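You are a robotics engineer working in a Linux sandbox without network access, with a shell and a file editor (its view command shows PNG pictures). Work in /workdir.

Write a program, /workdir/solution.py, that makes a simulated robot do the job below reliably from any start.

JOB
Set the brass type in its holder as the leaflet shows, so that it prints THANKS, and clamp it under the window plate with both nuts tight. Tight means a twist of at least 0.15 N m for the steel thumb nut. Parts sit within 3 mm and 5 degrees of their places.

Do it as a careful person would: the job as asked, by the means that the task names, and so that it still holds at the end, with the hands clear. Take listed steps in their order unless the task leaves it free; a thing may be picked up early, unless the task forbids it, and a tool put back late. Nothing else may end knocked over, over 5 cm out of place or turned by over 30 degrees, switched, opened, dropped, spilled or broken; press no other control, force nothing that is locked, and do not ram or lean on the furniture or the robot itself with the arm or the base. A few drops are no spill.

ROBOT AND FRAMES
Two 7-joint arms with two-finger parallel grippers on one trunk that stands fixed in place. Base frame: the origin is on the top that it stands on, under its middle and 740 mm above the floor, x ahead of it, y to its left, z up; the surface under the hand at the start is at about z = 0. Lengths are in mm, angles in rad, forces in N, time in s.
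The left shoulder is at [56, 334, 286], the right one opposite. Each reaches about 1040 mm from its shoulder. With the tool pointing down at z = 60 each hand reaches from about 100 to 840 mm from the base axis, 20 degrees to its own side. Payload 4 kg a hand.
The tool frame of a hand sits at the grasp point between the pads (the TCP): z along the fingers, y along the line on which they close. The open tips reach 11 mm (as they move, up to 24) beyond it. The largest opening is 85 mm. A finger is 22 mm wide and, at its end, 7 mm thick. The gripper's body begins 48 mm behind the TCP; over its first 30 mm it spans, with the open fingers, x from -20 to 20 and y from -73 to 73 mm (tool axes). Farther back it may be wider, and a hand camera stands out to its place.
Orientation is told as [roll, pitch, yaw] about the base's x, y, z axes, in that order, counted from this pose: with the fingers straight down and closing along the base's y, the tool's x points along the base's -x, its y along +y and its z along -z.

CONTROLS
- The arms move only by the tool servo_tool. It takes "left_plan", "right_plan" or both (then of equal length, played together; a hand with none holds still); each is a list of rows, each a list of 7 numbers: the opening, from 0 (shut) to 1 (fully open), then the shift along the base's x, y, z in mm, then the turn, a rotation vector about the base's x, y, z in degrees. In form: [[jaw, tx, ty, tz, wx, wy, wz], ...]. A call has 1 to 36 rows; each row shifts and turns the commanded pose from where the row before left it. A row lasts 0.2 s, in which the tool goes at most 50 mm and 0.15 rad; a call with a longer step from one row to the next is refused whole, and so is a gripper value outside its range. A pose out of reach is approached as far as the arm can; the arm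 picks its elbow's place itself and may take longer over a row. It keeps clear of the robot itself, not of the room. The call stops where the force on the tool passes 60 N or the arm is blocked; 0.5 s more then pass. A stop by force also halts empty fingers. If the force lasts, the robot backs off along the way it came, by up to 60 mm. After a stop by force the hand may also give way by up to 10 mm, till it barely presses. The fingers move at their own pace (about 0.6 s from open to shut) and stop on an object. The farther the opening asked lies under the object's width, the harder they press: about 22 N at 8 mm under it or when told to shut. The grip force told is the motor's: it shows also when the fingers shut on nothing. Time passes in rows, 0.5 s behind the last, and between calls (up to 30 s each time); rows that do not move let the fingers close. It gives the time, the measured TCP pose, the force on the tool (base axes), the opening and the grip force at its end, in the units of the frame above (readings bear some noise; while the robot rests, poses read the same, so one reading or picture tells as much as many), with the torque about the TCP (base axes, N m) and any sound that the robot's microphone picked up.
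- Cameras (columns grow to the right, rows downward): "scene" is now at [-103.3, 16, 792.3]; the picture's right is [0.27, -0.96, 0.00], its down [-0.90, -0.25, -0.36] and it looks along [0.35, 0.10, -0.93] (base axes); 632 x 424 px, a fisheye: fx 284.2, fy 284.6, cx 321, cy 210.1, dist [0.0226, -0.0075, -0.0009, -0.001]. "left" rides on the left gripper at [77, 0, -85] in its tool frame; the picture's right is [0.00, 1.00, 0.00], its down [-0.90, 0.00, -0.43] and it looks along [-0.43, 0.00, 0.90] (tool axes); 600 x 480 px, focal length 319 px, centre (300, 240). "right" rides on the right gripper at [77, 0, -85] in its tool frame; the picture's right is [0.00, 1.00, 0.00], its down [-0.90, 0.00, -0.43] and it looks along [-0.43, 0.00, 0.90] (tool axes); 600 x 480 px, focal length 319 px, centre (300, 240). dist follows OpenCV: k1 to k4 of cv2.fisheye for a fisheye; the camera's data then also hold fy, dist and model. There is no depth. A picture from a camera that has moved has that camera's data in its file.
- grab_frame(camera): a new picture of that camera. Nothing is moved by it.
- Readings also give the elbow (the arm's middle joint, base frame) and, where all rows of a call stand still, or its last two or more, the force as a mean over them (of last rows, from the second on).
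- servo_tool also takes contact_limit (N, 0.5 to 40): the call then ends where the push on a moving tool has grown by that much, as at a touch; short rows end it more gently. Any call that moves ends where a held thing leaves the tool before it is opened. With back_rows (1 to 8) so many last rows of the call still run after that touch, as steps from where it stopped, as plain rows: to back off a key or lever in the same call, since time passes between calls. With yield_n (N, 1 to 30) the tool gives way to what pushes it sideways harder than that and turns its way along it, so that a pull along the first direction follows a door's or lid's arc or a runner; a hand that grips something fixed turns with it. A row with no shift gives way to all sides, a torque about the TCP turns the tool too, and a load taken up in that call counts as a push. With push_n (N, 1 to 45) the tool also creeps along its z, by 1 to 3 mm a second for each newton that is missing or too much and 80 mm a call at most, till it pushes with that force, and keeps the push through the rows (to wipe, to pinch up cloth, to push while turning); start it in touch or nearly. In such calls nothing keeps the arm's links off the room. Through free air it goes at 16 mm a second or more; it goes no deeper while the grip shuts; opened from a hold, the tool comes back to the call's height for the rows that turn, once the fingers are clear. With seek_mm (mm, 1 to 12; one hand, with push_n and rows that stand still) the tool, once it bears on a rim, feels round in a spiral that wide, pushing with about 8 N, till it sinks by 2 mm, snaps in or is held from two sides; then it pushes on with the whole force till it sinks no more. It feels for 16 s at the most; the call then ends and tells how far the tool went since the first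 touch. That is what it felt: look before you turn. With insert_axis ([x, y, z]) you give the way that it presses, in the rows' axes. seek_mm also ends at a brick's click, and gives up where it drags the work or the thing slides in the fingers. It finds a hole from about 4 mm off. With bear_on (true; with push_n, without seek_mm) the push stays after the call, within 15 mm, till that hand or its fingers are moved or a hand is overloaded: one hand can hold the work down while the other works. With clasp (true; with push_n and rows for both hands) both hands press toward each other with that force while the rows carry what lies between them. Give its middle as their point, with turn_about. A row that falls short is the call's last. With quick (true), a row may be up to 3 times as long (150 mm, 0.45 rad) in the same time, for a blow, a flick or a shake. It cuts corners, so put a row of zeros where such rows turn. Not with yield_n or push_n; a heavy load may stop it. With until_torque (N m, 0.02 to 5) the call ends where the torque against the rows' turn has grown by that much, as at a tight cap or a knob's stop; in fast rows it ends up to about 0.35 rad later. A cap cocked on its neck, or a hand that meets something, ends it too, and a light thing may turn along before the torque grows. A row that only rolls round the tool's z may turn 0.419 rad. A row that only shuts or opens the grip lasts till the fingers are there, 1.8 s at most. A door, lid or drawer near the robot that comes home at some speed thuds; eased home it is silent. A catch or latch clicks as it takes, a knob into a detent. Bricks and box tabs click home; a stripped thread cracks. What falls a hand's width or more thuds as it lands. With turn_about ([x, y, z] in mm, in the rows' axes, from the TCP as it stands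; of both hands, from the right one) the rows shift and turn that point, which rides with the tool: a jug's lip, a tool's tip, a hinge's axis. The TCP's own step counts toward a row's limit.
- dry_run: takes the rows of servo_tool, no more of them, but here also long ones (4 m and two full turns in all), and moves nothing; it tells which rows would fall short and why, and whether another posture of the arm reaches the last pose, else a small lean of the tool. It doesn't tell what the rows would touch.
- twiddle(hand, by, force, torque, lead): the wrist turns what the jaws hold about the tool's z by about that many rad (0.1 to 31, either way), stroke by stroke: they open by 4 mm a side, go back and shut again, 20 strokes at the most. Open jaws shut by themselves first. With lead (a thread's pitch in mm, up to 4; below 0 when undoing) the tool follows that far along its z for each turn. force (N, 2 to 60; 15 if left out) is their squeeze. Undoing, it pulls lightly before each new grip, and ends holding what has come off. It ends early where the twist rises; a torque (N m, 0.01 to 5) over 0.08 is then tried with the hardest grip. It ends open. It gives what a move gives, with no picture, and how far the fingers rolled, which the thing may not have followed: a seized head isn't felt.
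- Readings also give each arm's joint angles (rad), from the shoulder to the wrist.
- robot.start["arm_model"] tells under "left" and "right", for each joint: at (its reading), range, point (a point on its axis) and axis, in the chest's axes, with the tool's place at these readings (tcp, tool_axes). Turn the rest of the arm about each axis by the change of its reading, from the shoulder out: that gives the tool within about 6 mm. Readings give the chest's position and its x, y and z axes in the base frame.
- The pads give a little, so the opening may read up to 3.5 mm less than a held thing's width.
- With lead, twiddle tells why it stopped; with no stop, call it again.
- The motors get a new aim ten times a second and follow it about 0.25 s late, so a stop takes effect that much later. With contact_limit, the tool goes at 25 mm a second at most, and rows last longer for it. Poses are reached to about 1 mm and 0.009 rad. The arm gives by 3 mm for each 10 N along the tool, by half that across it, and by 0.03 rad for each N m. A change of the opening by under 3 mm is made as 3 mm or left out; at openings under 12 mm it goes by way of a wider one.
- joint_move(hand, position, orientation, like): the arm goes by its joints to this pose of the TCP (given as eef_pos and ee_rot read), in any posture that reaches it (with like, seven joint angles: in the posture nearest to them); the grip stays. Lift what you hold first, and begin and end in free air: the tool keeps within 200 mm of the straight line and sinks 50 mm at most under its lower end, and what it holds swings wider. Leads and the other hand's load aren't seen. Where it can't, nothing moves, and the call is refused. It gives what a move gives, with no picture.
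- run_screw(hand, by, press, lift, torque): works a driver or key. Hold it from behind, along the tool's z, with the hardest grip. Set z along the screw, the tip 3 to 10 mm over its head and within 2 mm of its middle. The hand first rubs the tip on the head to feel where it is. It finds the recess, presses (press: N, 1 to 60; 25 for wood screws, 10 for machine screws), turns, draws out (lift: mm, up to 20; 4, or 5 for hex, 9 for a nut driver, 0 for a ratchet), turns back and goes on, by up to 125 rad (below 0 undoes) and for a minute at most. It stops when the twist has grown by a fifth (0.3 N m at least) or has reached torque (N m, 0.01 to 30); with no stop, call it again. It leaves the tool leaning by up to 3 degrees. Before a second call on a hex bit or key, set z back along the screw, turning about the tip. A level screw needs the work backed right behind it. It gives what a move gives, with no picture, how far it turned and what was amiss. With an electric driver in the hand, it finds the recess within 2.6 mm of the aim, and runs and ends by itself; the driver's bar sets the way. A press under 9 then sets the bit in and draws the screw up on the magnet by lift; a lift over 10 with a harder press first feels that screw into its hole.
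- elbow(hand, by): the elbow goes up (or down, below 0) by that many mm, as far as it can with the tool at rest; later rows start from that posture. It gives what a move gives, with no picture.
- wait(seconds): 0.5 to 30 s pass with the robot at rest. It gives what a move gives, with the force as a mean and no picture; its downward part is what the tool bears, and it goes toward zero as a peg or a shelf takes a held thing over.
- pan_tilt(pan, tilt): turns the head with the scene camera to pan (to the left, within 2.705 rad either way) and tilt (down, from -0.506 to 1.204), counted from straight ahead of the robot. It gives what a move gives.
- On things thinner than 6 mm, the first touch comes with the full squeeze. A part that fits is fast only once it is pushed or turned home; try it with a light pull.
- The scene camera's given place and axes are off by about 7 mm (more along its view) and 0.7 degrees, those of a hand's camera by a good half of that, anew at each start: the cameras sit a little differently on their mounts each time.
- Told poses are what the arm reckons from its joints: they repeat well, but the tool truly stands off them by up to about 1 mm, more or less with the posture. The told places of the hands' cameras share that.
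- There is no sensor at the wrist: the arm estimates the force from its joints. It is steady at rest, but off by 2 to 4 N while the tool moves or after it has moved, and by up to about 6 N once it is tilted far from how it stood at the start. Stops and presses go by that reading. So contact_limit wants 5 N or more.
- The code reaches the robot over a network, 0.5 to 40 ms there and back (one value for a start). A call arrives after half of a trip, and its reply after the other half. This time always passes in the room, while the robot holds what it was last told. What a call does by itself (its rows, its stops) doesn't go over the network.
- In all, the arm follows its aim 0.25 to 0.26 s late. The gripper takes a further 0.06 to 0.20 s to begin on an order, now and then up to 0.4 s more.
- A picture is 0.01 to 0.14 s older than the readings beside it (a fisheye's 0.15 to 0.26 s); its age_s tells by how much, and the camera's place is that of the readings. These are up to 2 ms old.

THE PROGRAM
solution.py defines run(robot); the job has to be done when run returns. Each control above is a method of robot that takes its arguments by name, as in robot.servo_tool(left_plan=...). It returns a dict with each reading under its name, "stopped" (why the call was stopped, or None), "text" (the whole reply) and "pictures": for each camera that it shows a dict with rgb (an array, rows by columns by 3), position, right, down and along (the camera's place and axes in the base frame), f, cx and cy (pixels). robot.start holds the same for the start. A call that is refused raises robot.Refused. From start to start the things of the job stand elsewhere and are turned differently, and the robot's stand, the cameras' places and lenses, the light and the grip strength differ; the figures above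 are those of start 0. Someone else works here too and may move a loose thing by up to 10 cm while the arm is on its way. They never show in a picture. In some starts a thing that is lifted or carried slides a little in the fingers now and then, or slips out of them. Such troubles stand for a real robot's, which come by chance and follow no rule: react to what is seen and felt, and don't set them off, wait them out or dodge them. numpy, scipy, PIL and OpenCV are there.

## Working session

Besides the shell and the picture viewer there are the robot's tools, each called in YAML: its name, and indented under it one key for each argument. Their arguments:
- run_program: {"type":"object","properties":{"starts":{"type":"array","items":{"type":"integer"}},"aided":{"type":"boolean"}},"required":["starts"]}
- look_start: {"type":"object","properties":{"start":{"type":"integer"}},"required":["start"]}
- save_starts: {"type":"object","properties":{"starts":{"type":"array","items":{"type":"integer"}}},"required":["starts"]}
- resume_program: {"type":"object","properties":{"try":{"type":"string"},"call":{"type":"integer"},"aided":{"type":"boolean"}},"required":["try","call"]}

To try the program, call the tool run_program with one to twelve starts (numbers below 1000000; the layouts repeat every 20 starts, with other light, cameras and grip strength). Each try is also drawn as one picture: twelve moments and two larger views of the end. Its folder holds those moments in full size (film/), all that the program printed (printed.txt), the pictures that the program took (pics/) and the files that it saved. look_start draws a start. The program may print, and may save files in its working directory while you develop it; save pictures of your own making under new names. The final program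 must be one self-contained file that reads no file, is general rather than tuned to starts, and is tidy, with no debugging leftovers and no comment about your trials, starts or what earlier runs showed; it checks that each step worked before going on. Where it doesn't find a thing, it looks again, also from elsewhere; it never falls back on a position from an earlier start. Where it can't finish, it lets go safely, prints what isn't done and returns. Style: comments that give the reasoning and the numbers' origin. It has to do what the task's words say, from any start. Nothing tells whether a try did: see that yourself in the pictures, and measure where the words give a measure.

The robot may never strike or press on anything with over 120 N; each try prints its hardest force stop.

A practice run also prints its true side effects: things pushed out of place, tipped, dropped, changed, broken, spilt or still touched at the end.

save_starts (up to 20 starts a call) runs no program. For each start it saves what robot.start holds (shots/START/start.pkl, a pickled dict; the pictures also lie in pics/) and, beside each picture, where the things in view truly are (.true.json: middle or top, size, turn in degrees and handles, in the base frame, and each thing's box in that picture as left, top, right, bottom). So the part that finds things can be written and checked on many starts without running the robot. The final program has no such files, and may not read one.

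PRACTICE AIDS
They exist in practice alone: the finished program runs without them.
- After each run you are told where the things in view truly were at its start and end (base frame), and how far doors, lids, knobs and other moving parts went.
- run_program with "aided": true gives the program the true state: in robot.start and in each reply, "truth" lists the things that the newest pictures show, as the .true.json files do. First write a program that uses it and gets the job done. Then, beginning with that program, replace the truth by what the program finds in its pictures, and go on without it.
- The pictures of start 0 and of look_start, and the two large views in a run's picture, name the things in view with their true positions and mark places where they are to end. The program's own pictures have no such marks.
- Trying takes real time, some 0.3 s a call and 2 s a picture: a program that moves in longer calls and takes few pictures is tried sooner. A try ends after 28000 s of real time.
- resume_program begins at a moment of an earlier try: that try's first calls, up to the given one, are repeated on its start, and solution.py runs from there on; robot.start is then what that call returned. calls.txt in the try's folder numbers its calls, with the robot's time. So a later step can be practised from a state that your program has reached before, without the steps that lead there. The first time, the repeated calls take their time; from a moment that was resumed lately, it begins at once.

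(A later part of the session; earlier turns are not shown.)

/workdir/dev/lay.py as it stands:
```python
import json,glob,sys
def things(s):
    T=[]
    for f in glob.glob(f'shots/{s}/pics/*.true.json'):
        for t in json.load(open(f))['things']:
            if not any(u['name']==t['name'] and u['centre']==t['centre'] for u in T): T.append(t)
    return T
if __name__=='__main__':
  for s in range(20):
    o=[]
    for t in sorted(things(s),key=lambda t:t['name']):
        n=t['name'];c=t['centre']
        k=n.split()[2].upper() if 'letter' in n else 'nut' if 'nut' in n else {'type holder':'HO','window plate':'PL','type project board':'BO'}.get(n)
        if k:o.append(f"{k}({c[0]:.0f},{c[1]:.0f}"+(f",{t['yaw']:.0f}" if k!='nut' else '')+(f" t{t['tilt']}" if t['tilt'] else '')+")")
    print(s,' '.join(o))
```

```bash
cd /workdir; cat dev/p6_hand.py; cat dev/lib.py
```

```text
# ---------------------------------------------------------------- the hands

OPEN = 85.0
CAMERA = np.array([77.0, 0.0, -85.0])  # in the tool's axes
TOUCH = 6.0  # N; the force reading wanders by up to 4 N in a move
APPROACH = 45.0  # the straight run in to a grip: from there the camera sees the part just above the fingertips


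def upright(x, y, z, yaw):
    return shift(x, y, z) @ turn(z=yaw) @ DOWN


def robot_body(arms):
    """The head's mast with its round foot and bracket, and the arms' own columns, as the hand cameras show them."""
    mast = [Shape([box(0, 0, (-48, 0))], radius=48), Shape([box((-45, 62), 70, (0, 105)), box((-60, 10), 60, (0, 800))])]
    return ([Thing("mast", np.eye(4), shape) for shape in mast]
            + [Thing("arm", shift(*arm.points[0, :2]), Shape([box(0, 0, (0, 290))], radius=48)) for arm in arms])


@functools.cache
def hand_skin(opening):
    """Points all over the fingers, the camera and the wrist, in the tool's axes; closest together at the tips."""
    fingers = [skin(solid, spacing) for solid, spacing in zip(finger_boxes(opening), (2.5, 4, 8) * 2)]
    housings = [skin(box((-60, 98), 32, (-125, -75)), 10), skin(box(60, 84, (-90, -46)), 10)]
    wrist = [[point for point, _, _ in circle(0, z, 48, 20)] for z in range(-340, -80, 16)]
    return np.concatenate(fingers + housings + wrist)


class Hand:
    """One arm with its gripper and camera. obstacles() lists all that it has to keep clear of."""

    def __init__(self, robot, name, obstacles):
        self.robot, self.name, self.obstacles = robot, name, obstacles
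        self.side = 1 if name == "left" else -1
        self.arm = Arm(robot.start["arm_model"][name], pose_of(robot.start["chest position"], robot.start["chest axes"]))
        self.camera = Camera()
        self.opening = OPEN  # as asked for
        self.load = None  # the thing that it holds,
        self.hold = None  # its pose in the tool's axes,
        self.source = None  # and where it came from
        self.note(robot.start)

    def note(self, reply):
        """Takes in a reply's readings. Raises Trouble if the fingers have closed up on their load."""
        self.pose = shift(*reply[f"{self.name}_eef_pos"])
        self.pose[:3, :3] = Rotation.from_euler("xyz", reply[f"{self.name}_ee_rot"]).as_matrix() @ DOWN[:3, :3]
        self.aim = self.pose
        self.angles = np.array(reply[f"{self.name}_joint angles"])
        self.width = reply[f"{self.name}_width"]
        if self.load:
            self.load.pose = self.pose @ self.hold
            if self.width < 12:  # the thinnest part, held at all, is 16 mm across
                lost, self.load = self.load, None
                raise Trouble(f"the {lost.name} has slipped out of the fingers", lost)
        return reply.get("stopped")

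    def look(self):
        return View(self.robot.grab_frame(camera=self.name)["pictures"][self.name], self.camera, self.pose, self.width)

    def servo(self, steps, **options):
        rows = [[self.opening / OPEN, *map(float, step)] for step in steps]
        return self.note(self.robot.servo_tool(**{f"{self.name}_plan": rows}, **options))

    def set_jaws(self, opening):
        if opening != self.opening:
            self.opening = opening
            self.servo([np.zeros(6)])

    def step_to(self, target):
        return np.r_[(target - self.aim)[:3, 3], rotation_vector(target @ inverse(self.aim))]

    def glide(self, target, pace=20.0, feel=False):
        """A short, straight move of pace mm a row. With feel it ends at a touch; returns whether it did."""
        step = self.step_to(target)
        count = int(np.clip(np.ceil(max(np.linalg.norm(step[:3]) / pace, np.linalg.norm(step[3:]) / 6)), 1, 36))
        stopped = self.servo([step / count] * count, **({"contact_limit": TOUCH} if feel else {}))
        if stopped and not feel:
            raise Trouble(f"the {self.name} hand was stopped: {stopped}")
        if not stopped:
            miss = offset(target, self.pose)
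            if abs(miss).max() > 3:
                raise Trouble(f"the {self.name} hand has fallen short")
            # Rows count from the last aim. The arm lands about 0.3 mm off that, partly by sag and partly by
            # chance, so half of the miss is made up for in the next move.
            self.aim = moved(target, miss / 2)
        return bool(stopped)

    def has_room(self, pose, opening, margin):
        """Whether the hand and its load keep the margin from everything else at this pose."""
        points = hand_skin(round(opening))
        if self.load:
            points = np.concatenate([points, *(carry(self.hold, skin(solid, 6)) for solid in self.load.shape.solids)])
        points = carry(pose, points)
        return not any(body.touches(points, margin) for body in self.obstacles() if body is not self.load)

    def reaches(self, *poses):
        return all(self.arm.posture(pose) is not None for pose in poses)

    def spares_robot(self, pose):
        """Whether the robot itself finds the arm clear of its mast and its other arm at this pose."""
        row = [self.opening / OPEN, *map(float, self.step_to(pose))]
        return "no clear posture" not in self.robot.dry_run(**{f"{self.name}_plan": [row]})["text"]

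    def route_is_clear(self, stops):
        """Whether there is room on the way through these poses, with all joints turning in step."""
        angles = self.angles
        for stop in stops:
            goal = self.arm.posture(stop)
            if goal is None:
                return False
            count = int(np.degrees(abs(goal - angles) @ (1, 1, 1, 1, 0.5, 0.5, 0.2)) / 2) + 2  # about 10 mm apart
            for between in np.linspace(angles, goal, count)[1:]:
                pose = self.arm.forward(between)[0]
                leeway = min(np.linalg.norm((pose - end)[:3, 3]) for end in (self.pose, stops[-1]))
                if not self.has_room(pose, self.width, min(8, leeway / 5 - 1)):  # the two ends may be tight
                    return False
            angles = goal
        return True

    def travel(self, target):
        """A long move, by joints so that the elbow stays up, on the lowest clear route: a slip then does least harm."""
        def hub(pose):
            return upright(310, np.clip(pose[1, 3], -220, 220), max(pose[2, 3], 170), heading(pose @ DOWN))

        start = self.pose
        routes = [[]] + [[shift(z=lift) @ start, shift(z=lift) @ target] for lift in (25, 60, 120)]
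        routes += [[hub(target)], [hub(start)], [hub(start), hub(target)],
                   [shift(z=60) @ start, hub(start), hub(target), shift(z=60) @ target]]
        for route in routes:
            if self.route_is_clear(route + [target]) and all(map(self.swing, route + [target])):
                return
        raise Trouble(f"the {self.name} hand has no clear way")

    def swing(self, pose):
        """One move by joints. Returns False if the robot refuses it."""
        try:
            reply = self.robot.joint_move(hand=self.name, position=pose[:3, 3].tolist(),
                                          orientation=Rotation.from_matrix((pose @ DOWN)[:3, :3]).as_euler("xyz").tolist(),
                                          like=self.arm.posture(pose).tolist())
        except self.robot.Refused:
            return False
        if self.note(reply):
            raise Trouble(f"the {self.name} hand was stopped: {reply['stopped']}")
        return True

    def viewpoint(self, point, bearing, slant, yaw, distance):
        """The pose from which the camera looks at a point from this bearing, slanting off the vertical.

        The point lies 10 degrees off the tool's z, which is half way between the picture's top and the fingers.
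        """
        toward = -(turn(z=bearing) @ turn(y=slant))[:3, 2]
        pose = turn(z=yaw) @ DOWN
        axis = np.cross((pose @ turn(y=-10))[:3, 2], toward)
        pose = turn(*unit(axis) * np.degrees(np.arcsin(np.linalg.norm(axis)))) @ pose
        return shift(*(point - distance * toward - carry(pose, CAMERA))) @ pose

    def take(self, thing, tool, width):
        """Runs in to the tool's pose, shuts the fingers on a thing of this width and lifts it."""
        self.glide(tool @ shift(z=-25))
        if self.glide(tool, pace=4, feel=True) and np.linalg.norm((tool - self.pose)[:3, 3]) > 3:
            raise Trouble(f"the fingers have met something on the way to the {thing.name}", thing)
        self.set_jaws(0)
        if abs(self.width - width) > 4:  # the pads give by up to 3.5 mm
            raise Trouble(f"the fingers have not got the {thing.name}", thing)
        hold = inverse(self.pose) @ thing.pose
        self.load, self.source = thing, thing.pose
        self.hold = shift(y=-hold[1, 3]) @ hold  # the fingers centre it
        self.glide(shift(z=APPROACH) @ self.pose)

    def release(self):
        """Opens the fingers by 5 mm a side and draws them back."""
        self.load = None
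        self.set_jaws(min(OPEN, max(self.width, NUT_WIDTH) + 10))
        self.glide(self.pose @ shift(z=-APPROACH))

    def put_down(self, place):
        """Lowers the load till it rests at about this pose, and lets go."""
        tool = place @ inverse(self.hold)
        self.travel(shift(z=APPROACH) @ tool)
        self.glide(shift(z=12) @ tool, pace=5, feel=True) or self.glide(shift(z=-5) @ tool, pace=1.5, feel=True)
        self.release()


# ---------------------------------------------------------------- grips

Grip = collections.namedtuple("Grip", "tool width cost")  # the tool's pose in the part's axes
STEEPEST = 62.0  # a hand that leans more than this brings its wrist down to the table


def grip_at(site, width, depth, pitch=0, aside=0):
    """Closing along the site's y, with the tips depth beyond it. Deep grips on the pads' middles hold best."""
    tool = site @ turn(y=pitch) @ DOWN @ shift(aside, 0, depth - finger_reach(width))
    return Grip(tool, width, abs(aside) - 4 * depth)


def fitting_grips(thing):
    """The grips with which a part can go into its place."""
    if thing.name == "nut":  # on the tool's axis, the tips 2 mm above its underside
        return [grip_at(turn(z=spin), NUT_WIDTH, 3) for spin in range(0, 360, 15)]
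    if thing.name == "plate":  # across the middle, the tips 3 mm below it unless it lies flat on something
        return [grip_at(shift(x) @ turn(z=spin), PLATE_WIDTH, depth)
                for depth in (8, 3.3) for x in (0, 12, -12) for spin in (0, 180)]
    # The tips stay 2.5 mm above the foot, and the 22 mm wide fingers 0.7 mm behind the face that meets the row.
    site = shift(TYPES[thing.name][0] / 2 - 11.7, 0, FOOT_HEIGHT + 2.5 - TYPE_HEIGHT / 2)
    return [grip_at(site @ turn(z=spin), BODY_WIDTH, 0) for spin in (0, 180)]


def all_grips(thing):
    """The grips for just moving a part: a nut across any diameter; a type across its body, foot or thickness."""
    if thing.name == "nut":
        sites, depths = [(turn(z=spin), NUT_WIDTH) for spin in range(0, 360, 15)], (3, 1, -1)
    else:
        thickness, depths = np.ptp(thing.shape.solids[0][:, 0]), (5, 2, -1)
        sites = [(shift(z=z) @ turn(z=spin + flip), width) for flip in (0, 180) for z, spin, width in (
            (FOOT_HEIGHT / 2, 0, BODY_WIDTH), ((FOOT_HEIGHT - TYPE_HEIGHT) / 2, 0, FOOT_WIDTH), (0, 90, thickness))]
    return [grip_at(site, width, depth, pitch, aside) for site, width in sites for pitch in range(-180, 180, 15)
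            if tilt(thing.pose @ site @ turn(y=pitch)) < STEEPEST for depth in depths for aside in (0, 7, -7)]


def opening_for(hand, thing, grip):
    """How wide to open for a grip: 6 mm a side, or 3 in a tight spot. None if the hand cannot get at it."""
    tool = thing.pose @ grip.tool
    if hand.has_room(tool, grip.width + 4, 1.5) and hand.reaches(tool, tool @ shift(z=-APPROACH)):
        for opening in (grip.width + 12, grip.width + 6):
            if all(hand.has_room(tool @ shift(z=-back), opening, 1.5) for back in (0, 10, 25, APPROACH)):
                return opening
    return None
import sys,pickle,glob,time,json,os
sys.path.insert(0,'/workdir/dev')
for _f in sorted(glob.glob('/workdir/dev/p[0-9]_*.py')): exec(compile(open(_f).read(),_f,'exec'))
np.set_printoptions(precision=2,suppress=True,linewidth=220)
from lay import things as true_things
RUNS=sorted(glob.glob('/workdir/runs/00[78]_*/data.pkl'))
def loadrun(f):
    D=pickle.load(open(f,'rb'));cams={h:Camera() for h in('left','right')};V={}
    for k,v in D.items():
        V[k]=View(v,cams[v['hand']],v['pose'],v['width']);V[k].truth=v['truth'] if isinstance(v['truth'],list) else v['truth']['things'];V[k].target=v.get('target');V[k].tool=v['pose'];V[k].opening=v['width']
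    return int(f.split('start')[1].split('/')[0]),V,cams
def draw(view,things,s=2,roi=None,others=(),gam=.7,label=''):
    im=cv2.resize((255*(view.image[:,:,::-1]/255.)**gam).astype('u1'),None,fx=s,fy=s,interpolation=cv2.INTER_CUBIC)
    for t in things:
        p,u,n=sight(t,view,[o for o in others if o is not t]);d=distinct(u,n)
        for q,ok in zip(u,d): cv2.circle(im,tuple(np.round(((q+.5)*s-.5)*16).astype(int)),14,(0,0,255) if ok else (255,128,0),-1,cv2.LINE_AA,4)
    if roi is not None:
        c=(view.project(np.array(roi[0],float))+.5)*s;im=cv2.getRectSubPix(im,(int(roi[1]*s),int(roi[-1]*s)),tuple(map(float,c.round()+.5)))
    cv2.putText(im,label,(3,14),0,.45,(0,255,255),1);return im
def sheet(ims,cols,f='/workdir/w/a.png'):
    H=max(i.shape[0] for i in ims);W=max(i.shape[1] for i in ims);ims=[cv2.copyMakeBorder(i,0,H-i.shape[0],0,W-i.shape[1],0) for i in ims]
    while len(ims)%cols: ims.append(ims[0]*0)
    cv2.imwrite(f,np.vstack([np.hstack(ims[i:i+cols]) for i in range(0,len(ims),cols)]))
def six(P): return np.r_[P[:3,3],rotation_vector(P@turn(z=-heading(P)))[:2],heading(P)]
```

```bash
cd /workdir; cat dev/lay.py dev/exp_base.py dev/exp1.py; cat dev/collect.py; cat dev/t3.py dev/t4.py dev/t5.py dev/t6.py
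```

```text
import json,glob,sys
def things(s):
    T=[]
    for f in glob.glob(f'shots/{s}/pics/*.true.json'):
        for t in json.load(open(f))['things']:
            if not any(u['name']==t['name'] and u['centre']==t['centre'] for u in T): T.append(t)
    return T
if __name__=='__main__':
  for s in range(20):
    o=[]
    for t in sorted(things(s),key=lambda t:t['name']):
        n=t['name'];c=t['centre']
        k=n.split()[2].upper() if 'letter' in n else 'nut' if 'nut' in n else {'type holder':'HO','window plate':'PL','type project board':'BO'}.get(n)
        if k:o.append(f"{k}({c[0]:.0f},{c[1]:.0f}"+(f",{t['yaw']:.0f}" if k!='nut' else '')+(f" t{t['tilt']}" if t['tilt'] else '')+")")
    print(s,' '.join(o))
import pickle
_log=open("log.txt","w")
import builtins
def print(*a): builtins.print(*a,file=_log,flush=True)
def tool(x,y,z,yaw=0,pitch=0): return shift(x,y,z)@turn(z=yaw)@turn(y=pitch)@DOWN
class H:
    def __init__(s,robot,n):
        s.robot=robot;s.n=n;s.jaw=1.;s.read(robot.start);s.base=np.array(robot.start['arm_model'][n]['point'][0][:2]);s.sign=1 if n=='left' else -1;s.arm=Arm(robot.start['arm_model'][n],pose_of(robot.start['chest position'],robot.start['chest axes']))
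    def read(s,r):
        s.r=r;s.pose=shift(*r[s.n+'_eef_pos']);s.pose[:3,:3]=Rotation.from_euler('xyz',r[s.n+'_ee_rot']).as_matrix()@DOWN[:3,:3];s.q=r[s.n+'_joint angles'];return r
    def six(s,P):
        U=P@DOWN;h=heading(U);t=rotation_vector(U@turn(z=-h));return np.r_[P[:3,3],t[:2],h]
    def un(s,v): return shift(*v[:3])@turn(v[3],v[4],0)@turn(z=v[5])@DOWN
    def rows(s,P):
        a,b=s.six(s.pose),s.six(P);az=lambda v:np.degrees(np.arctan2(*(v[:2]-s.base)[::-1]))
        q=lambda y:np.degrees(s.q[6])-s.sign*(y-a[5]-(az(b)-az(a)))
        b[5]=min((b[5]+360*k for k in(-1,0,1)),key=lambda y:abs(q(y)))
        n=int(np.ceil(max(1,np.linalg.norm((b-a)[:3])/45,np.linalg.norm((b-a)[3:])/8)))
        Ps=[s.un(a+(b-a)*k/n) for k in range(n+1)]
        return [[s.jaw,*map(float,B[:3,3]-A[:3,3]),*map(float,rotation_vector(B@inverse(A)))] for A,B in zip(Ps,Ps[1:])]+[[s.jaw,0,0,0,0,0,0]]
    def ok(s,P):
        if s.arm.posture(P) is None: return False
        t=s.robot.dry_run(**{s.n+'_plan':s.rows(P)[:36]})['text']
        if 'short' in t: print(t)
        return 'no clear posture' not in t
    def jm(s,P):
        q=s.arm.posture(P);t0=s.r['clock'];q0=np.array(s.q)
        if q is None: print('no posture',s.six(P));return
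        try: r=s.read(s.robot.joint_move(hand=s.n,position=P[:3,3].tolist(),orientation=Rotation.from_matrix((P@DOWN)[:3,:3]).as_euler('xyz').tolist(),like=q.tolist()))
        except s.robot.Refused as e: print('refused',e);return
        print(s.n,'jm',round(r['clock']-t0,1),'dq',round(np.degrees(abs(q-q0).max())),np.round(np.degrees(s.q-q)),np.round(offset(P,s.pose),1),r['stopped'],r['text'].split('clock')[0])
    def go(s,P,**kw):
        rows=s.rows(P)
        for i in range(0,len(rows),36):
            r=s.read(s.robot.servo_tool(**{s.n+'_plan':rows[i:i+36]},**kw))
            if r['stopped']:print('STOP',r['stopped']);break
        e=offset(P,s.pose)
        if np.abs(e).max()>2: print('SHORT',s.n,np.round(s.six(P)),np.round(e),np.round(np.degrees(s.q)))
    def pic(s,tag):
        r=s.robot.grab_frame(camera=s.n);c=r['pictures'][s.n]
        OUT[tag]=dict(c,hand=s.n,width=s.r[s.n+'_width'],pose=s.pose,truth=r.get('truth'),q=s.q,elbow=s.r[s.n+'_elbow']);return r
OUT={}
def things(r): return r['truth'] if isinstance(r['truth'],list) else r['truth']['things']
def jaw(h,w):
    h.jaw=w/85.3;r=h.read(h.robot.servo_tool(**{h.n+'_plan':[[h.jaw,0,0,0,0,0,0]]}));print('jaw',w,r[h.n+'_width'],r[h.n+'_grip_force'],r['clock'],r['text'].split('clock')[0]);return r
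def down(h,d,n=1,**kw):
    z=h.pose[2,3];t=h.r['clock']
    r=h.read(h.robot.servo_tool(**{h.n+'_plan':[[h.jaw,0,0,-d/n,0,0,0]]*n},**kw));print('down',d,'->',round(z-h.pose[2,3],2),'z',round(h.pose[2,3],2),r[h.n+'_ft_force'],r[h.n+'_width'],round(r['clock']-t,1),r['stopped'],'|',r['text'].split('clock')[0]);return r
def run(robot):
    hs={n:H(robot,n) for n in('left','right')}
    for h in hs.values(): h.jm(tool(330,400*h.sign,300,60*h.sign))
    h=hs['left']
    h.jm(tool(230,120,80,90))
    for w in (0,22,40,60):
        jaw(h,w);h.go(tool(230,120,42,90));down(h,25,12,contact_limit=5);down(h,-20)
    W=dict(t=19.6,h=21.3,a=23.2,n=21.5,k=20.3,s=17.7)
    x=63.85-.9;HO=shift(242,14,24.4)@turn(z=-90)
    for L,(X,Y) in dict(t=(319,180),h=(139,41),a=(300,260),n=(356,66),k=(339,127),s=(260,343)).items():
        c=x-W[L]/2;x-=W[L]+.4
        if L=='h': continue
        h.jm(tool(X,Y,110,90));jaw(h,40)
        t=[t for t in things(h.pic(L+'0')) if t['name']==f'brass letter {L} type'][0];print(t)
        P=shift(*t['centre'][:2],8)@turn(z=t['yaw']);G=shift(-2.5,0,9+23.5)@turn(z=180)@DOWN
        h.jm(shift(0,0,35)@P@G);t=[t for t in things(h.pic(L+'1')) if t['name']==f'brass letter {L} type'][0];print(t)
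        P=shift(*t['centre'][:2],8)@turn(z=t['yaw']);h.go(shift(0,0,30)@P@G)
        h.go(P@G);h.pic(L+'2');jaw(h,0);h.pic(L+'3');down(h,-50,2);h.pic(L+'4')
        Q=HO@shift(c,0,-6.4)@G
        h.jm(shift(0,0,35)@Q);h.pic(L+'5');h.go(shift(0,0,10)@Q);h.pic(L+'6');print(offset(Q,h.pose))
        down(h,14,7,contact_limit=6);h.pic(L+'7');jaw(h,32);down(h,-40,2);print([t for t in things(h.pic(L+'8')) if t['name']==f'brass letter {L} type'])
    # plate
    jaw(h,70);P=shift(352,-76,20.5)@turn(z=-90);G=shift(0,0,17)@turn(z=180)@DOWN
    h.jm(shift(0,0,50)@P@G);h.pic('p0');h.go(P@G);jaw(h,0);h.pic('p1');down(h,-60,3);h.pic('p2')
    Q=HO@shift(0,0,3.1)@G
    h.jm(shift(0,0,45)@Q);h.pic('p3');h.go(shift(0,0,22)@Q);h.pic('p4');down(h,26,13,contact_limit=6);h.pic('p5');jaw(h,66);down(h,-60,2);print(things(h.pic('p6')))
    for i,(X,Y) in enumerate([(181,-138),(261,-136)]):
        jaw(h,40);h.jm(tool(X,Y,100,90));r=h.pic(f'u{i}0');t=min([t for t in things(r) if 'nut' in t['name']],key=lambda t:np.hypot(t['centre'][0]-X,t['centre'][1]-Y));print(t)
        X,Y=t['centre'][:2];h.go(tool(X,Y,8+2+23.5,90));h.pic(f'u{i}1');jaw(h,0);down(h,-60,2);h.pic(f'u{i}2')
        Q=tool(242,14+101*(2*i-1),40+2+23.5,90)
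        h.jm(shift(0,0,25)@Q);h.pic(f'u{i}3');h.go(shift(0,0,5)@Q);h.pic(f'u{i}4');down(h,12,6,contact_limit=5);h.pic(f'u{i}5')
        for k in range(6):
            t=h.r['clock'];r=h.read(robot.twiddle(hand='left',by=31,lead=1,torque=.3));print('tw',r['clock']-t,h.pose[:3,3],r['stopped'],r['text'] if k==0 else r['text'].split('clock')[0],list(r) if k==0 else '');print([t for t in things(h.pic(f'u{i}6{k}')) if 'nut' in t['name'] or 'holder' in t['name']])
            if r['stopped'] or k==3: break
        h.jaw=.5;down(h,-60,2);h.pic(f'u{i}7')
    h.jm(tool(250,14,200,90));print(things(h.pic('end')))
    pickle.dump(OUT,open('data.pkl','wb'))
import pickle
_log=open("log.txt","w")
import builtins
def print(*a): builtins.print(*a,file=_log,flush=True)
def tool(x,y,z,yaw=0,pitch=0): return shift(x,y,z)@turn(z=yaw)@turn(y=pitch)@DOWN
class H:
    def __init__(s,robot,n):
        s.robot=robot;s.n=n;s.jaw=1.;s.read(robot.start);s.base=np.array(robot.start['arm_model'][n]['point'][0][:2]);s.sign=1 if n=='left' else -1;s.arm=Arm(robot.start['arm_model'][n],pose_of(robot.start['chest position'],robot.start['chest axes']))
    def read(s,r):
        s.r=r;s.pose=shift(*r[s.n+'_eef_pos']);s.pose[:3,:3]=Rotation.from_euler('xyz',r[s.n+'_ee_rot']).as_matrix()@DOWN[:3,:3];s.q=r[s.n+'_joint angles'];return r
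    def six(s,P):
        U=P@DOWN;h=heading(U);t=rotation_vector(U@turn(z=-h));return np.r_[P[:3,3],t[:2],h]
    def un(s,v): return shift(*v[:3])@turn(v[3],v[4],0)@turn(z=v[5])@DOWN
    def rows(s,P):
        a,b=s.six(s.pose),s.six(P);az=lambda v:np.degrees(np.arctan2(*(v[:2]-s.base)[::-1]))
        q=lambda y:np.degrees(s.q[6])-s.sign*(y-a[5]-(az(b)-az(a)))
        b[5]=min((b[5]+360*k for k in(-1,0,1)),key=lambda y:abs(q(y)))
        n=int(np.ceil(max(1,np.linalg.norm((b-a)[:3])/45,np.linalg.norm((b-a)[3:])/8)))
        Ps=[s.un(a+(b-a)*k/n) for k in range(n+1)]
        return [[s.jaw,*map(float,B[:3,3]-A[:3,3]),*map(float,rotation_vector(B@inverse(A)))] for A,B in zip(Ps,Ps[1:])]+[[s.jaw,0,0,0,0,0,0]]
    def ok(s,P):
        if s.arm.posture(P) is None: return False
        t=s.robot.dry_run(**{s.n+'_plan':s.rows(P)[:36]})['text']
        if 'short' in t: print(t)
        return 'no clear posture' not in t
    def jm(s,P):
        q=s.arm.posture(P);t0=s.r['clock'];q0=np.array(s.q)
        if q is None: print('no posture',s.six(P));return
        try: r=s.read(s.robot.joint_move(hand=s.n,position=P[:3,3].tolist(),orientation=Rotation.from_matrix((P@DOWN)[:3,:3]).as_euler('xyz').tolist(),like=q.tolist()))
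        except s.robot.Refused as e: print('refused',e);return
        print(s.n,'jm',round(r['clock']-t0,1),'dq',round(np.degrees(abs(q-q0).max())),np.round(np.degrees(s.q-q)),np.round(offset(P,s.pose),1),r['stopped'],r['text'].split('clock')[0])
    def go(s,P,**kw):
        rows=s.rows(P)
        for i in range(0,len(rows),36):
            r=s.read(s.robot.servo_tool(**{s.n+'_plan':rows[i:i+36]},**kw))
            if r['stopped']:print('STOP',r['stopped']);break
        e=offset(P,s.pose)
        if np.abs(e).max()>2: print('SHORT',s.n,np.round(s.six(P)),np.round(e),np.round(np.degrees(s.q)))
    def pic(s,tag):
        r=s.robot.grab_frame(camera=s.n);c=r['pictures'][s.n]
        OUT[tag]=dict(c,hand=s.n,width=s.r[s.n+'_width'],pose=s.pose,truth=r.get('truth'),q=s.q,elbow=s.r[s.n+'_elbow']);return r
OUT={}
def run(robot):
    hs={n:H(robot,n) for n in('left','right')};T={}
    for h in hs.values(): h.jm(tool(330,400*h.sign,300,60*h.sign))
    for h in hs.values():
        s=h.sign
        for i,v in enumerate([(260,150*s,280,0,12),(260,230*s,300,90*s,12),(260,30*s,300,90*s,12),(270,100*s,280,180*s,12)]):
            h.jm(tool(*v));r=h.pic(f'{h.n}_S{i}')
            for t in r['truth'] if isinstance(r['truth'],list) else r['truth']['things']: T[t['name'],round(t['centre'][0]),round(t['centre'][1])]=t
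        hol=[t for t in T.values() if t['name']=='type holder'][0];pl=[t for t in T.values() if t['name']=='window plate'][0]
        c=np.array(hol['centre'])*.7+np.array(pl['centre'])*.3
        for i,(yaw,pitch) in enumerate([(180,-20),(180,20),(90,0),(0,20),(0,-20)]):
            P=tool(0,0,0,yaw*s,pitch);cam=P@shift(77,0,-85)@turn(y=-14);p=c-carry(cam,[0,0,220])
            h.jm(shift(*p)@P);h.pic(f'{h.n}_C{i}')
        mine=[t for t in T.values() if ('letter' in t['name'] or 'nut' in t['name']) and ((t['centre'][1]>0)==(s>0))!=(np.hypot(t['centre'][0]-60,abs(t['centre'][1])-330)<230)] if 1 else []
        h.jm(tool(280,0,130,90*s))
        for j,t in enumerate(mine):
            if t['tilt']==0 and t['centre'][2]==20 and np.random.rand()<.5: continue
            X=np.array(t['centre'])
            yaws=[180,135,225] if X[0]<150 else [0,45,90] if X[0]>420 else list(np.random.permutation([0,45,90,135,180]))
            for yaw in yaws:
                P=shift(*X[:2],X[2]+70)@tool(0,0,0,yaw*s)@shift(-15,0,0)
                if X[0]<190 and abs(X[1])>140: P=shift(45,-35*np.sign(X[1]),10)@P
                hub=P.copy();hub[0,3]=np.clip(P[0,3],220,330);hub[2,3]=110
                h.jm(hub)
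                if h.ok(P@shift(0,40,0)) and h.ok(P@shift(0,-40,0)):
                    for k in(0,1): (h.go if k else h.jm)(P@shift(0,40-80*k,0));h.pic(f'{h.n}_O{j}_{k}');OUT[f'{h.n}_O{j}_{k}']['target']=t['name']
                    if abs(hub[0,3]-P[0,3])>20:h.jm(hub)
                    break
            else: print('no view',t['name'],X)
        h.jm(tool(300,100*s,250,90*s))
        h.jm(tool(330,400*s,300,60*s))
    pickle.dump(OUT,open('data.pkl','wb'))
exec(open('/workdir/dev/lib.py').read())
M=pickle.load(open('w/mounts.pkl','rb'));ims=[];rng=np.random.default_rng(0);FITS=[]
for f in RUNS:
    s,V,cams=loadrun(f)
    S=Survey([v for k,v in V.items() if '_S' in k],[]);S.balance()
    for h in cams: cams[h].mount=M[s,h]
    for k in [k for k in V if '_O' in k and k.endswith('_0')]:
        vs=[V[k],V[k[:-1]+'1']];ts=[t for t in vs[1].truth if t['name']==vs[1].target]
        if not ts: continue
        t=min(ts,key=lambda t:np.linalg.norm(np.array(t['centre'])-vs[1].tool[:3,3]));c=np.array(t['centre'],float);nut='nut' in t['name']
        spot=np.r_[c[:2]+rng.normal(0,4,2),13 if nut else 18];DBG.clear();t0=time.time()
        th=recognise('nut' if nut else 'type',spot,vs,[]);DBG.sort(key=lambda e:-e[0]);sc,m,b=DBG[0]
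        dy=(heading(b.pose)-t['yaw']+180)%360-180
        bad=th is None or np.linalg.norm(b.position-c)>3 or abs(tilt(b.pose)-t['tilt'])>3 or not nut and (b.name.lower()!=t['name'].split()[2] or min(abs(dy),180-abs(dy) if b.name in 'HNS' else 999)>2)
        if bad or t['tilt'] or sc<1.75 or nut: print('BAD' if bad else '   ',s,k,t['name'][6:],t['tilt'],'->',b.name,f'{sc:.2f} m{m:.2f}',b.position-c,f'tilt {tilt(b.pose):.1f} dyaw {dy:.1f}',f'{time.time()-t0:.1f}s')
        if bad or t['tilt']: ims+=[draw(v,[b],1.9,(c,100),label=f'{s} {b.name} {sc:.2f}') for v in vs]
        if not bad: FITS.append((f,k,b.name,b.pose,t,sc,m))
sheet(ims,8);print(len(FITS),np.sort([x[-1] for x in FITS if x[2]!='nut'])[:8])
exec(open('/workdir/dev/lib.py').read())
M=pickle.load(open('w/mounts.pkl','rb'));F=pickle.load(open('w/fits.pkl','rb'));acc={};last=None
items=[]
for f,k,n,P,t,sc,m in F:
    if n in('nut','type') or t['tilt']: continue
    if f!=last:
        s,V,cams=loadrun(f);last=f
        for h in cams: cams[h].mount=M[s,h]
    yaw=heading(P);yaw+=180*(abs((yaw-t['yaw']+180)%360-180)>90)
    items.append((n,shift(*P[:2,3],19 if t['centre'][2]>16 else 11)@turn(z=yaw),[V[k],V[k[:-1]+'1']]))
cam=Camera();cam.mount=moved(np.eye(4),[0.2,0.9,6.0,-.34,.02,.18])
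for n,x in pickle.load(open('w/types3.pkl','rb')).items():
    vs=[]
    for i in range(3):
        c=pickle.load(open(f'runs/003_start0/{n}{i}.pkl','rb'));vs.append(View(c,cam,pose_of(c['p'],c['R'].T),85))
    items.append((n.upper(),shift(x[0],x[1],19)@turn(z=x[3]),vs))
pickle.dump([(n,P) for n,P,_ in items],open('w/x.pkl','wb'))
g=np.arange(-13,13,1/14)+1/28;face=np.dstack([*np.meshgrid(g,-g),np.full((len(g),len(g)),11.5)]);tab={}
for n,P,vs in items:
    for v in vs:
        th=Thing(n,P)
        if not v.shows(v.project(th.corners())).all(): continue
        sup=fit([th],[v],(2,2,.3,.2,.2,2),(4,3,2,2))[0]
        im=sample(v.image[...,0],v.project(carry(th.pose,face)),cv2.INTER_CUBIC);c=im[70:-70,90:-90]
        im=(im-np.percentile(c,5))/(np.percentile(c,90)-np.percentile(c,5));acc.setdefault(n,[]).append(np.clip(im,0,1.2));tab.setdefault(n,[]).append(sup)
ims=[]
for n in TYPES:
    a=np.mean(acc[n],0);print(n,len(acc[n]),np.mean(tab[n]).round(2));im=cv2.cvtColor((a*210).astype('u1'),cv2.COLOR_GRAY2BGR)
    for o in list(TYPES[n][1:])+[rectangle(TYPES[n][0],22)[:,:2]]: cv2.polylines(im,[(((np.array(o)*[1,-1]+13)*14-.5)*16).astype('i4')],True,(0,0,255),1,cv2.LINE_AA,4)
    ims.append(im)
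sheet(ims,4)
S=[a for a in acc['S']];d=[np.clip((a-a[::-1,::-1])*250+128,0,255).astype('u1') for a in S]
sheet([cv2.resize(cv2.cvtColor(x,cv2.COLOR_GRAY2BGR),None,fx=.45,fy=.45) for x in d],8,'w/b.png')
src=open('/workdir/dev/t4.py').read();exec(src[:src.index("pickle.dump([(n,P)")])
TY=dict(TYPES)
for rnd in range(3):
  for n in TYPES:
    w,*gl=TY[n];gl=[np.array(o,float) for o in gl];SHAPES[n]=type_shape(w,*gl);E=[[[] for _ in o] for o in gl];body={}
    for m,P,vs in items:
        if m!=n: continue
        for v in vs:
            th=Thing(n,P)
            if not v.shows(v.project(th.corners())).all(): continue
            fit([th],[v],(2,2,.3,.2,.2,2),(4,3,2,2));p,u,nr=sight(th,v);ms,h=find_edges(v,u,nr,2)
            for j,o in enumerate(gl):
                for i,(a,b) in enumerate(zip(o,np.roll(o,-1,0))):
                    t=unit(b-a);N=np.array([t[1],-t[0],0]);s=(p[:,:2]-a)@t/np.linalg.norm(b-a);on=(abs((p[:,:2]-a)@N[:2])<1e-6)&(s>0)&(s<1)&(p[:,2]>10.9)&(h>10)
                    k=((v.project(carry(th.pose,p[on]+.1*N))-u[on])*nr[on]).sum(1)*10;E[j][i]+=list(zip(s[on],ms[on]/k))
    new=[]
    for o,e in zip(gl,E):
        A=[];B=[]
        for i,(a,b) in enumerate(zip(o,np.roll(o,-1,0))):
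            t=unit(b-a);N=np.array([t[1],-t[0]])
            for s,d in e[i]:
                r=np.zeros((len(o),2));r[i]=N*(1-s);r[(i+1)%len(o)]=N*s;A.append(r.ravel());B.append(np.clip(d,-.8,.8))
        A=np.array(A);d=np.linalg.solve(A.T@A+1.5*np.eye(A.shape[1]),A.T@B).reshape(-1,2);new.append(o+d)
    TY[n]=(w,*new)
    if rnd==2:
        print(n,[[tuple(map(float,q.round(1))) for q in o] for o in new])
        if n=='S': o=new[0];print(' asym',(o[:16]+o[16:]).round(2).T)
exec(open('/workdir/dev/lib.py').read())
M=pickle.load(open('w/mounts.pkl','rb'));R={}
for f in RUNS:
    s,V,cams=loadrun(f)
    for h in cams: cams[h].mount=M[s,h]
    for k,v in V.items():
        if v.target!='steel thumb nut': continue
        t=min([t for t in v.truth if 'nut' in t['name']],key=lambda t:np.linalg.norm(np.array(t['centre'])-v.tool[:3,3]))
        if t['tilt']: continue
        th=Thing('nut',shift(*t['centre']));fit([th],[v],(2,2,.2,.1,.1,1),(4,3,2,2))
        th.shape=Shape([box(0,0,0)],[circle(0,5,10.75,28),circle(0,5,2.95,12),circle(0,-5,10.9,28,outward=1)])
        p,u,nr=sight(th,v);ms,h=find_edges(v,u,nr,2);N=unit(p*[1,1,0]);kk=((v.project(carry(th.pose,p+.1*N))-u)*nr).sum(1)*10
        e=carry(inverse(th.pose),v.eye);c=N[:,:2]@unit(e[:2])
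        for pp,cc,d,hh in zip(p,c,ms/kk,h): R.setdefault((pp[2],round(np.hypot(*pp[:2]),2),int(np.clip(cc*2+2,0,3))),[]).append((d,hh))
for k in sorted(R): a=np.array(R[k]);print(k,np.percentile(a[:,0],[25,50,75]),np.median(a[:,1]).round())
```

```bash
cd /workdir; python3 dev/lay.py | cut -c1-330; ls runs/009_start0 runs/009_start0/film
```

```text
0 A(322,279,-46) H(139,41,126 t24) K(339,127,-178) L(190,204,-85) N(356,66,-95) S(260,343,-144) T(319,180,-102) Y(385,200,-89) nut(181,-138) nut(261,-136) HO(242,14,-90) BO(297,14,-90) PL(352,-76,-90)
1 A(250,274,-144) H(138,59,-26) K(272,11,-178) L(170,167,-84) N(300,187,-90) S(236,147,-91) T(334,101,105) Y(366,167,-87) nut(158,115) nut(402,-68) HO(225,-22,-88) BO(280,-21,-88) PL(338,-109,-88)
2 A(355,238,58) H(218,81,162) K(472,140,-116) L(232,160,-86) N(383,64,-20) S(295,278,72) T(436,48,-75) Y(427,153,-89) nut(153,-167) nut(333,-38) HO(281,-31,-90) BO(336,-31,-90) PL(390,-121,-90)
3 A(355,276,-111) H(143,59,111) K(343,-93,180) L(234,226,-86) N(405,124,26) S(458,268,2) T(299,203,-138) Y(429,220,-89) nut(155,-38) nut(459,-98) HO(283,7,91) BO(339,35,-90) PL(394,-55,-90)
4 A(347,272,-103) H(218,-80,33) K(320,-181,131) L(234,176,-86) N(371,97,-105) S(299,154,-93) T(427,66,26) Y(429,170,-89) nut(147,-98) nut(338,-88) HO(284,-15,-90) BO(339,-15,-90) PL(394,-105,-90)
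5 A(384,161,87) K(416,-189,-46) L(184,126,-86) N(374,79,-51) S(288,212,-83) T(436,-45,103) Y(379,120,-89) nut(64,-162) nut(427,-117) HO(234,-65,-90) BO(289,-65,-90) PL(344,-155,-90)
6 A(325,147,135) H(122,17,-17 t26) K(357,29,85) L(184,76,-86) N(434,74,-122) S(380,120,21) T(286,45,19) Y(379,70,-89) nut(130,-99 t25) nut(260,-277) HO(234,-115,-90) BO(289,-115,-90) PL(344,-205,-90)
7 A(296,298,150) H(70,169,-151) K(484,76,8) L(240,198,-87) N(309,182,-177) S(439,231,115) T(365,197,148) Y(434,186,-91) nut(183,139 t24) nut(332,-43) HO(284,6,-92) BO(339,4,-92) PL(391,-87,-92)
8 A(356,258,58) H(31,150,-76) K(479,79,-179) L(234,176,-86) N(321,-84,96) S(450,225,110) T(503,-23,1 t90) Y(429,170,-89) nut(185,-207 t47) nut(336,11) HO(292,67,-2) BO(339,-15,-90) PL(394,-105,-90)
9 A(414,292,-85) H(237,281,-146) K(343,-70,10) L(227,196,-84) N(485,-9,-55) S(344,276,81) T(399,114,153) Y(423,195,-88) nut(235,-130) nut(330,-168) HO(282,6,-89) BO(337,7,-89) PL(394,-81,-89)
10 A(365,283,-82) H(169,164,-26) K(336,168,-60) L(189,234,-87) N(320,248,-92) S(240,297,67) T(437,171,-162) Y(384,225,-90) nut(159,33) nut(255,-116) HO(237,42,-91) BO(292,41,-91) PL(345,-49,-91)
11 A(240,234,-179) H(171,285,33) K(453,-51,169 t90) L(174,156,-85) N(420,95,110) S(354,208,54) T(338,39,158) Y(369,152,-88) nut(86,-133) nut(279,25) HO(226,-34,-90) BO(281,-34,-90) PL(337,-123,-90)
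12 A(317,224,-62) H(20,205,132) K(392,-2,89) L(184,126,-86) N(388,56,147) S(244,144,140) T(410,-70,-114) Y(379,120,-89) nut(172,-198) nut(432,-202) HO(234,-65,-90) BO(289,-65,-90) PL(344,-155,-90)
13 A(328,267,107) H(217,244,103) K(386,152,179) L(233,132,-84) N(344,-60,167) S(396,240,-78) T(346,38,93) Y(428,130,-88) nut(190,-169 t31) nut(342,-229) HO(288,-58,-89) BO(343,-57,-89) PL(400,-145,-89)
14 A(410,252,-48) H(166,252,178 t90) K(480,-29,-107) L(234,176,-86) N(488,138,161) S(479,214,-51) T(473,46,127) Y(429,170,-89) nut(261,-269) nut(483,-128) HO(279,-1,-77) BO(339,-15,-90) PL(394,-105,-90)
15 A(319,279,-40) H(95,-24,164) K(397,39,86) L(184,176,-86) N(294,71,-129) S(260,262,-69) T(424,-42,-61) Y(379,170,-89) nut(81,-91) nut(280,-202) HO(234,-15,-90) BO(289,-15,-90) PL(344,-105,-90)
16 A(288,171,-25) H(58,103,30) K(432,14,-121) L(184,126,-86) N(433,83,-140) S(227,205,-167) T(365,28,-13) Y(379,120,-89) nut(135,-159 t40) nut(259,-265) HO(234,-65,-90) BO(289,-65,-90) PL(344,-155,-90)
17 A(351,189,154) H(140,41,-102) K(352,-8,117) L(234,76,-86) N(480,86,2) S(425,130,159) T(414,-41,-137) Y(429,70,-89) nut(143,-50) nut(337,-270) HO(284,-115,-90) BO(339,-115,-90) PL(394,-205,-90)
18 A(353,190,172) H(173,292,-166) K(350,29,-130) L(180,135,-84) N(433,109,145) S(284,225,-166) T(430,-150,72) Y(375,133,-88) nut(68,-237) nut(274,-224) HO(234,-55,-89) BO(289,-54,-89) PL(346,-143,-89)
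19 A(369,139,34) H(95,-39,-24) K(326,-42,-113) L(184,76,-86) N(314,92,-91) S(293,205,-58) T(411,-120,105) Y(379,70,-89) nut(76,-246) nut(398,-292) HO(234,-115,-90) BO(289,-115,-90) PL(344,-205,-90)
runs/009_start0:
calls.txt
data.pkl
film
film.png
log.txt
pics
printed.txt
solution.py

runs/009_start0/film:
00_0s.png
01_12s.png
02_28s.png
03_41s.png
04_59s.png
05_71s.png
06_96s.png
07_107s.png
08_126s.png
09_141s.png
10_342s.png
11_362s.png
```

View /workdir/start0/pics/000_scene.png

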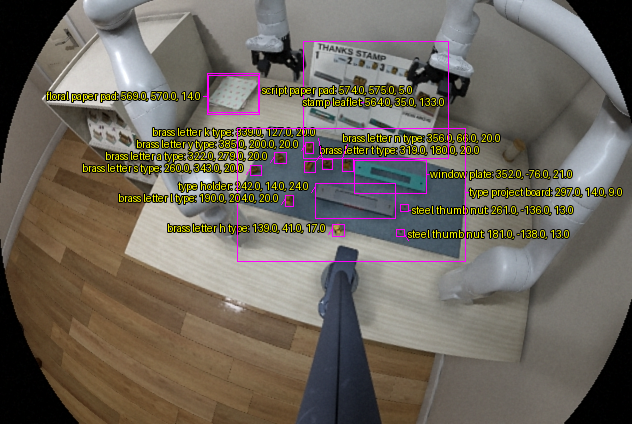

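```bash
cd /workdir; ls w runs/002_start0 runs/002_start0/pics | head -80; grep -n "tw " -A25 runs/009_start0/log.txt | head -60 | cut -c1-400
```

```text
runs/002_start0:
calls.txt
film
film.png
holder0.pkl
holder1.pkl
holder2.pkl
holder_side.pkl
holder_top.pkl
k.pkl
leaf_all.pkl
leaf_bot0.pkl
leaf_bot1.pkl
leaf_bot2.pkl
leaf_bot3.pkl
leaf_top0.pkl
leaf_top1.pkl
leaf_top2.pkl
leaf_top3.pkl
n.pkl
nut.pkl
pics
plate.pkl
plate_side.pkl
printed.txt
solution.py

runs/002_start0/pics:
000_left.json
000_left.png
000_right.json
000_right.png
000_scene.json
000_scene.png
002_right.json
002_right.png
005_right.json
005_right.png
008_right.json
008_right.png
010_right.json
010_right.png
012_right.json
012_right.png
014_right.json
014_right.png
017_right.json
017_right.png
019_right.json
019_right.png
021_right.json
021_right.png
023_right.json
023_right.png
027_right.json
027_right.png
029_right.json
029_right.png
031_right.json
031_right.png
034_right.json
034_right.png
036_right.json
036_right.png
038_right.json
038_right.png
041_right.json
041_right.png
044_right.json
044_right.png
049_right.json
049_right.png
051_right.json
051_right.png

w:
a.png
b.png
c.png
d3.npy
110:tw 61.29999999999998 [241.2 -86.7  59.3] None clock: 203.7
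111-left_eef_pos: [241.2, -86.7, 59.3]
112-left_ee_rot: [0.009, -0.007, -1.74]
113-left_ft_force: [0.4, -0.5, 1.5]
114-left_mean force: [0.2, -0.53, 1.3]
115-left_ft_torque: [0.18, 0.05, 0.04]
116-left_width: 35.3
117-left_grip_force: 0.0
118-left_joint angles: [0.55, 0.962, -1.044, 1.798, 1.002, 1.007, 2.869]
119-left_elbow: [356.1, 159.0, 531.0]
120-right_eef_pos: [329.9, -400.5, 300.0]
121-right_ee_rot: [-0.002, 0.0, -1.047]
122-right_ft_force: [0.0, -0.7, -0.3]
123-right_mean force: [0.06, -0.73, -0.21]
124-right_ft_torque: [0.08, -0.02, 0.17]
125-right_width: 85.3
126-right_grip_force: 0.0
127-right_joint angles: [-0.337, -0.045, -0.075, 1.929, -0.002, 1.26, 2.356]
128-right_elbow: [40.2, -328.9, 705.9]
129-chest position: [-0.0, -0.1, 285.9]
130-chest axes: [[1.0, 0.0, 0.0], [0.0, 1.0, 0.0], [0.0, 0.0, 1.0]]
131-head pan, tilt: [0.274, 1.201]
132-stops so far: 2, the hardest at 60 N
133-fingers rolled: 15.882
134-strokes: 6 ['stopped', 'text', 'clock', 'left_eef_pos', 'left_ee_rot', 'left_ft_force', 'left_mean force', 'left_ft_torque', 'left_width', 'left_grip_force', 'left_joint angles', 'left_elbow', 'right_eef_pos', 'right_ee_rot', 'right_ft_force', 'right_mean force', 'right_ft_torque', 'right_width', 'right_grip_force', 'right_joint angles', 'right_elbow', 'chest position', 'chest axes', 'head pan
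135-[{'name': 'type holder', 'centre': [236.0, 14.0, 24.0], 'size': [236.0, 46.0, 32.0], 'yaw': -87.0, 'tilt': 0, 'foot_top_z': [8.0, 40.0]}, {'name': 'steel thumb nut', 'centre': [241.0, -87.0, 39.0], 'size': [23.0, 22.0, 10.0], 'yaw': -120.0, 'tilt': 0, 'foot_top_z': [34.0, 44.0]}, {'name': 'steel thumb nut', 'centre': [261.0, -136.0, 13.0], 'size': [23.0, 22.0, 10.0], 'yaw': 62.0, 'tilt': 0, 'f
136:tw 64.19999999999999 [241.6 -86.   58.5] it turns too hard, or the strokes slip, at about 0.25 N m  
137-[{'name': 'type holder', 'centre': [235.0, 14.0, 24.0], 'size': [236.0, 46.0, 32.0], 'yaw': -87.0, 'tilt': 0, 'foot_top_z': [8.0, 40.0]}, {'name': 'steel thumb nut', 'centre': [241.0, -87.0, 37.0], 'size': [23.0, 22.0, 10.0], 'yaw': -13.0, 'tilt': 0, 'foot_top_z': [32.0, 42.0]}, {'name': 'steel thumb nut', 'centre': [261.0, -136.0, 13.0], 'size': [23.0, 22.0, 10.0], 'yaw': 62.0, 'tilt': 0, 'fo
138-down -60 -> -60.3 z 118.8 [1.3, 0.6, -0.8] 42.4 1.1 None | 
139-jaw 40 39.3 0.0 270.3 
140-left jm 2.8 dq 41 [ 1.  0.  1. -0. -1.  0.  1.] [ 0.4 -0.3 -0.1 -0.1 -0.   0.1] None 
141-{'name': 'steel thumb nut', 'centre': [261.0, -136.0, 13.0], 'size': [23.0, 22.0, 10.0], 'yaw': 62.0, 'tilt': 0, 'foot_top_z': [8.0, 18.0]}
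142-jaw 0 22.5 22.1 275.4 
143-down -60 -> -60.1 z 94.0 [-0.2, 0.8, 0.3] 22.5 0.9 None | 
144-left jm 2.7 dq 43 [-2.  0. -2. -0.  2.  1. -2.] [-0.2 -0.1 -0.3 -0.1 -0.2  0.2] None 
145-down 12 -> -0.2 z 71.3 [0.0, 0.1, 0.3] 22.1 1.1 stopped in row 2 (left hand): the force on the tool changed by as much as was asked; the commanded pose now lies on the row's line, as far along as the tool got | 
146:tw 61.19999999999999 [241.6 116.4  76.9] None clock: 342.2
147-left_eef_pos: [241.6, 116.4, 76.9]
148-left_ee_rot: [-0.004, -0.004, -1.759]
149-left_ft_force: [0.7, 0.4, 1.0]
150-left_mean force: [0.73, 0.52, 1.16]
151-left_ft_torque: [0.16, 0.08, 0.02]
152-left_width: 34.4
153-left_grip_force: 0.0
154-left_joint angles: [0.021, 0.798, -1.251, 2.328, 1.086, 0.869, 2.862]
155-left_elbow: [357.0, 332.9, 583.8]
156-right_eef_pos: [329.9, -400.4, 300.0]
157-right_ee_rot: [-0.002, 0.0, -1.046]
158-right_ft_force: [-0.2, -0.9, -0.6]
159-right_mean force: [-0.25, -0.97, -0.59]
160-right_ft_torque: [0.13, -0.07, 0.16]
161-right_width: 85.3
162-right_grip_force: 0.1
163-right_joint angles: [-0.335, -0.045, -0.073, 1.929, -0.002, 1.26, 2.356]
164-right_elbow: [40.2, -328.9, 705.9]
165-chest position: [-0.0, -0.1, 285.9]
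166-chest axes: [[1.0, 0.0, 0.0], [0.0, 1.0, 0.0], [0.0, 0.0, 1.0]]
167-head pan, tilt: [0.274, 1.201]
168-stops so far: 2, the hardest at 60 N
169-fingers rolled: 15.882
```

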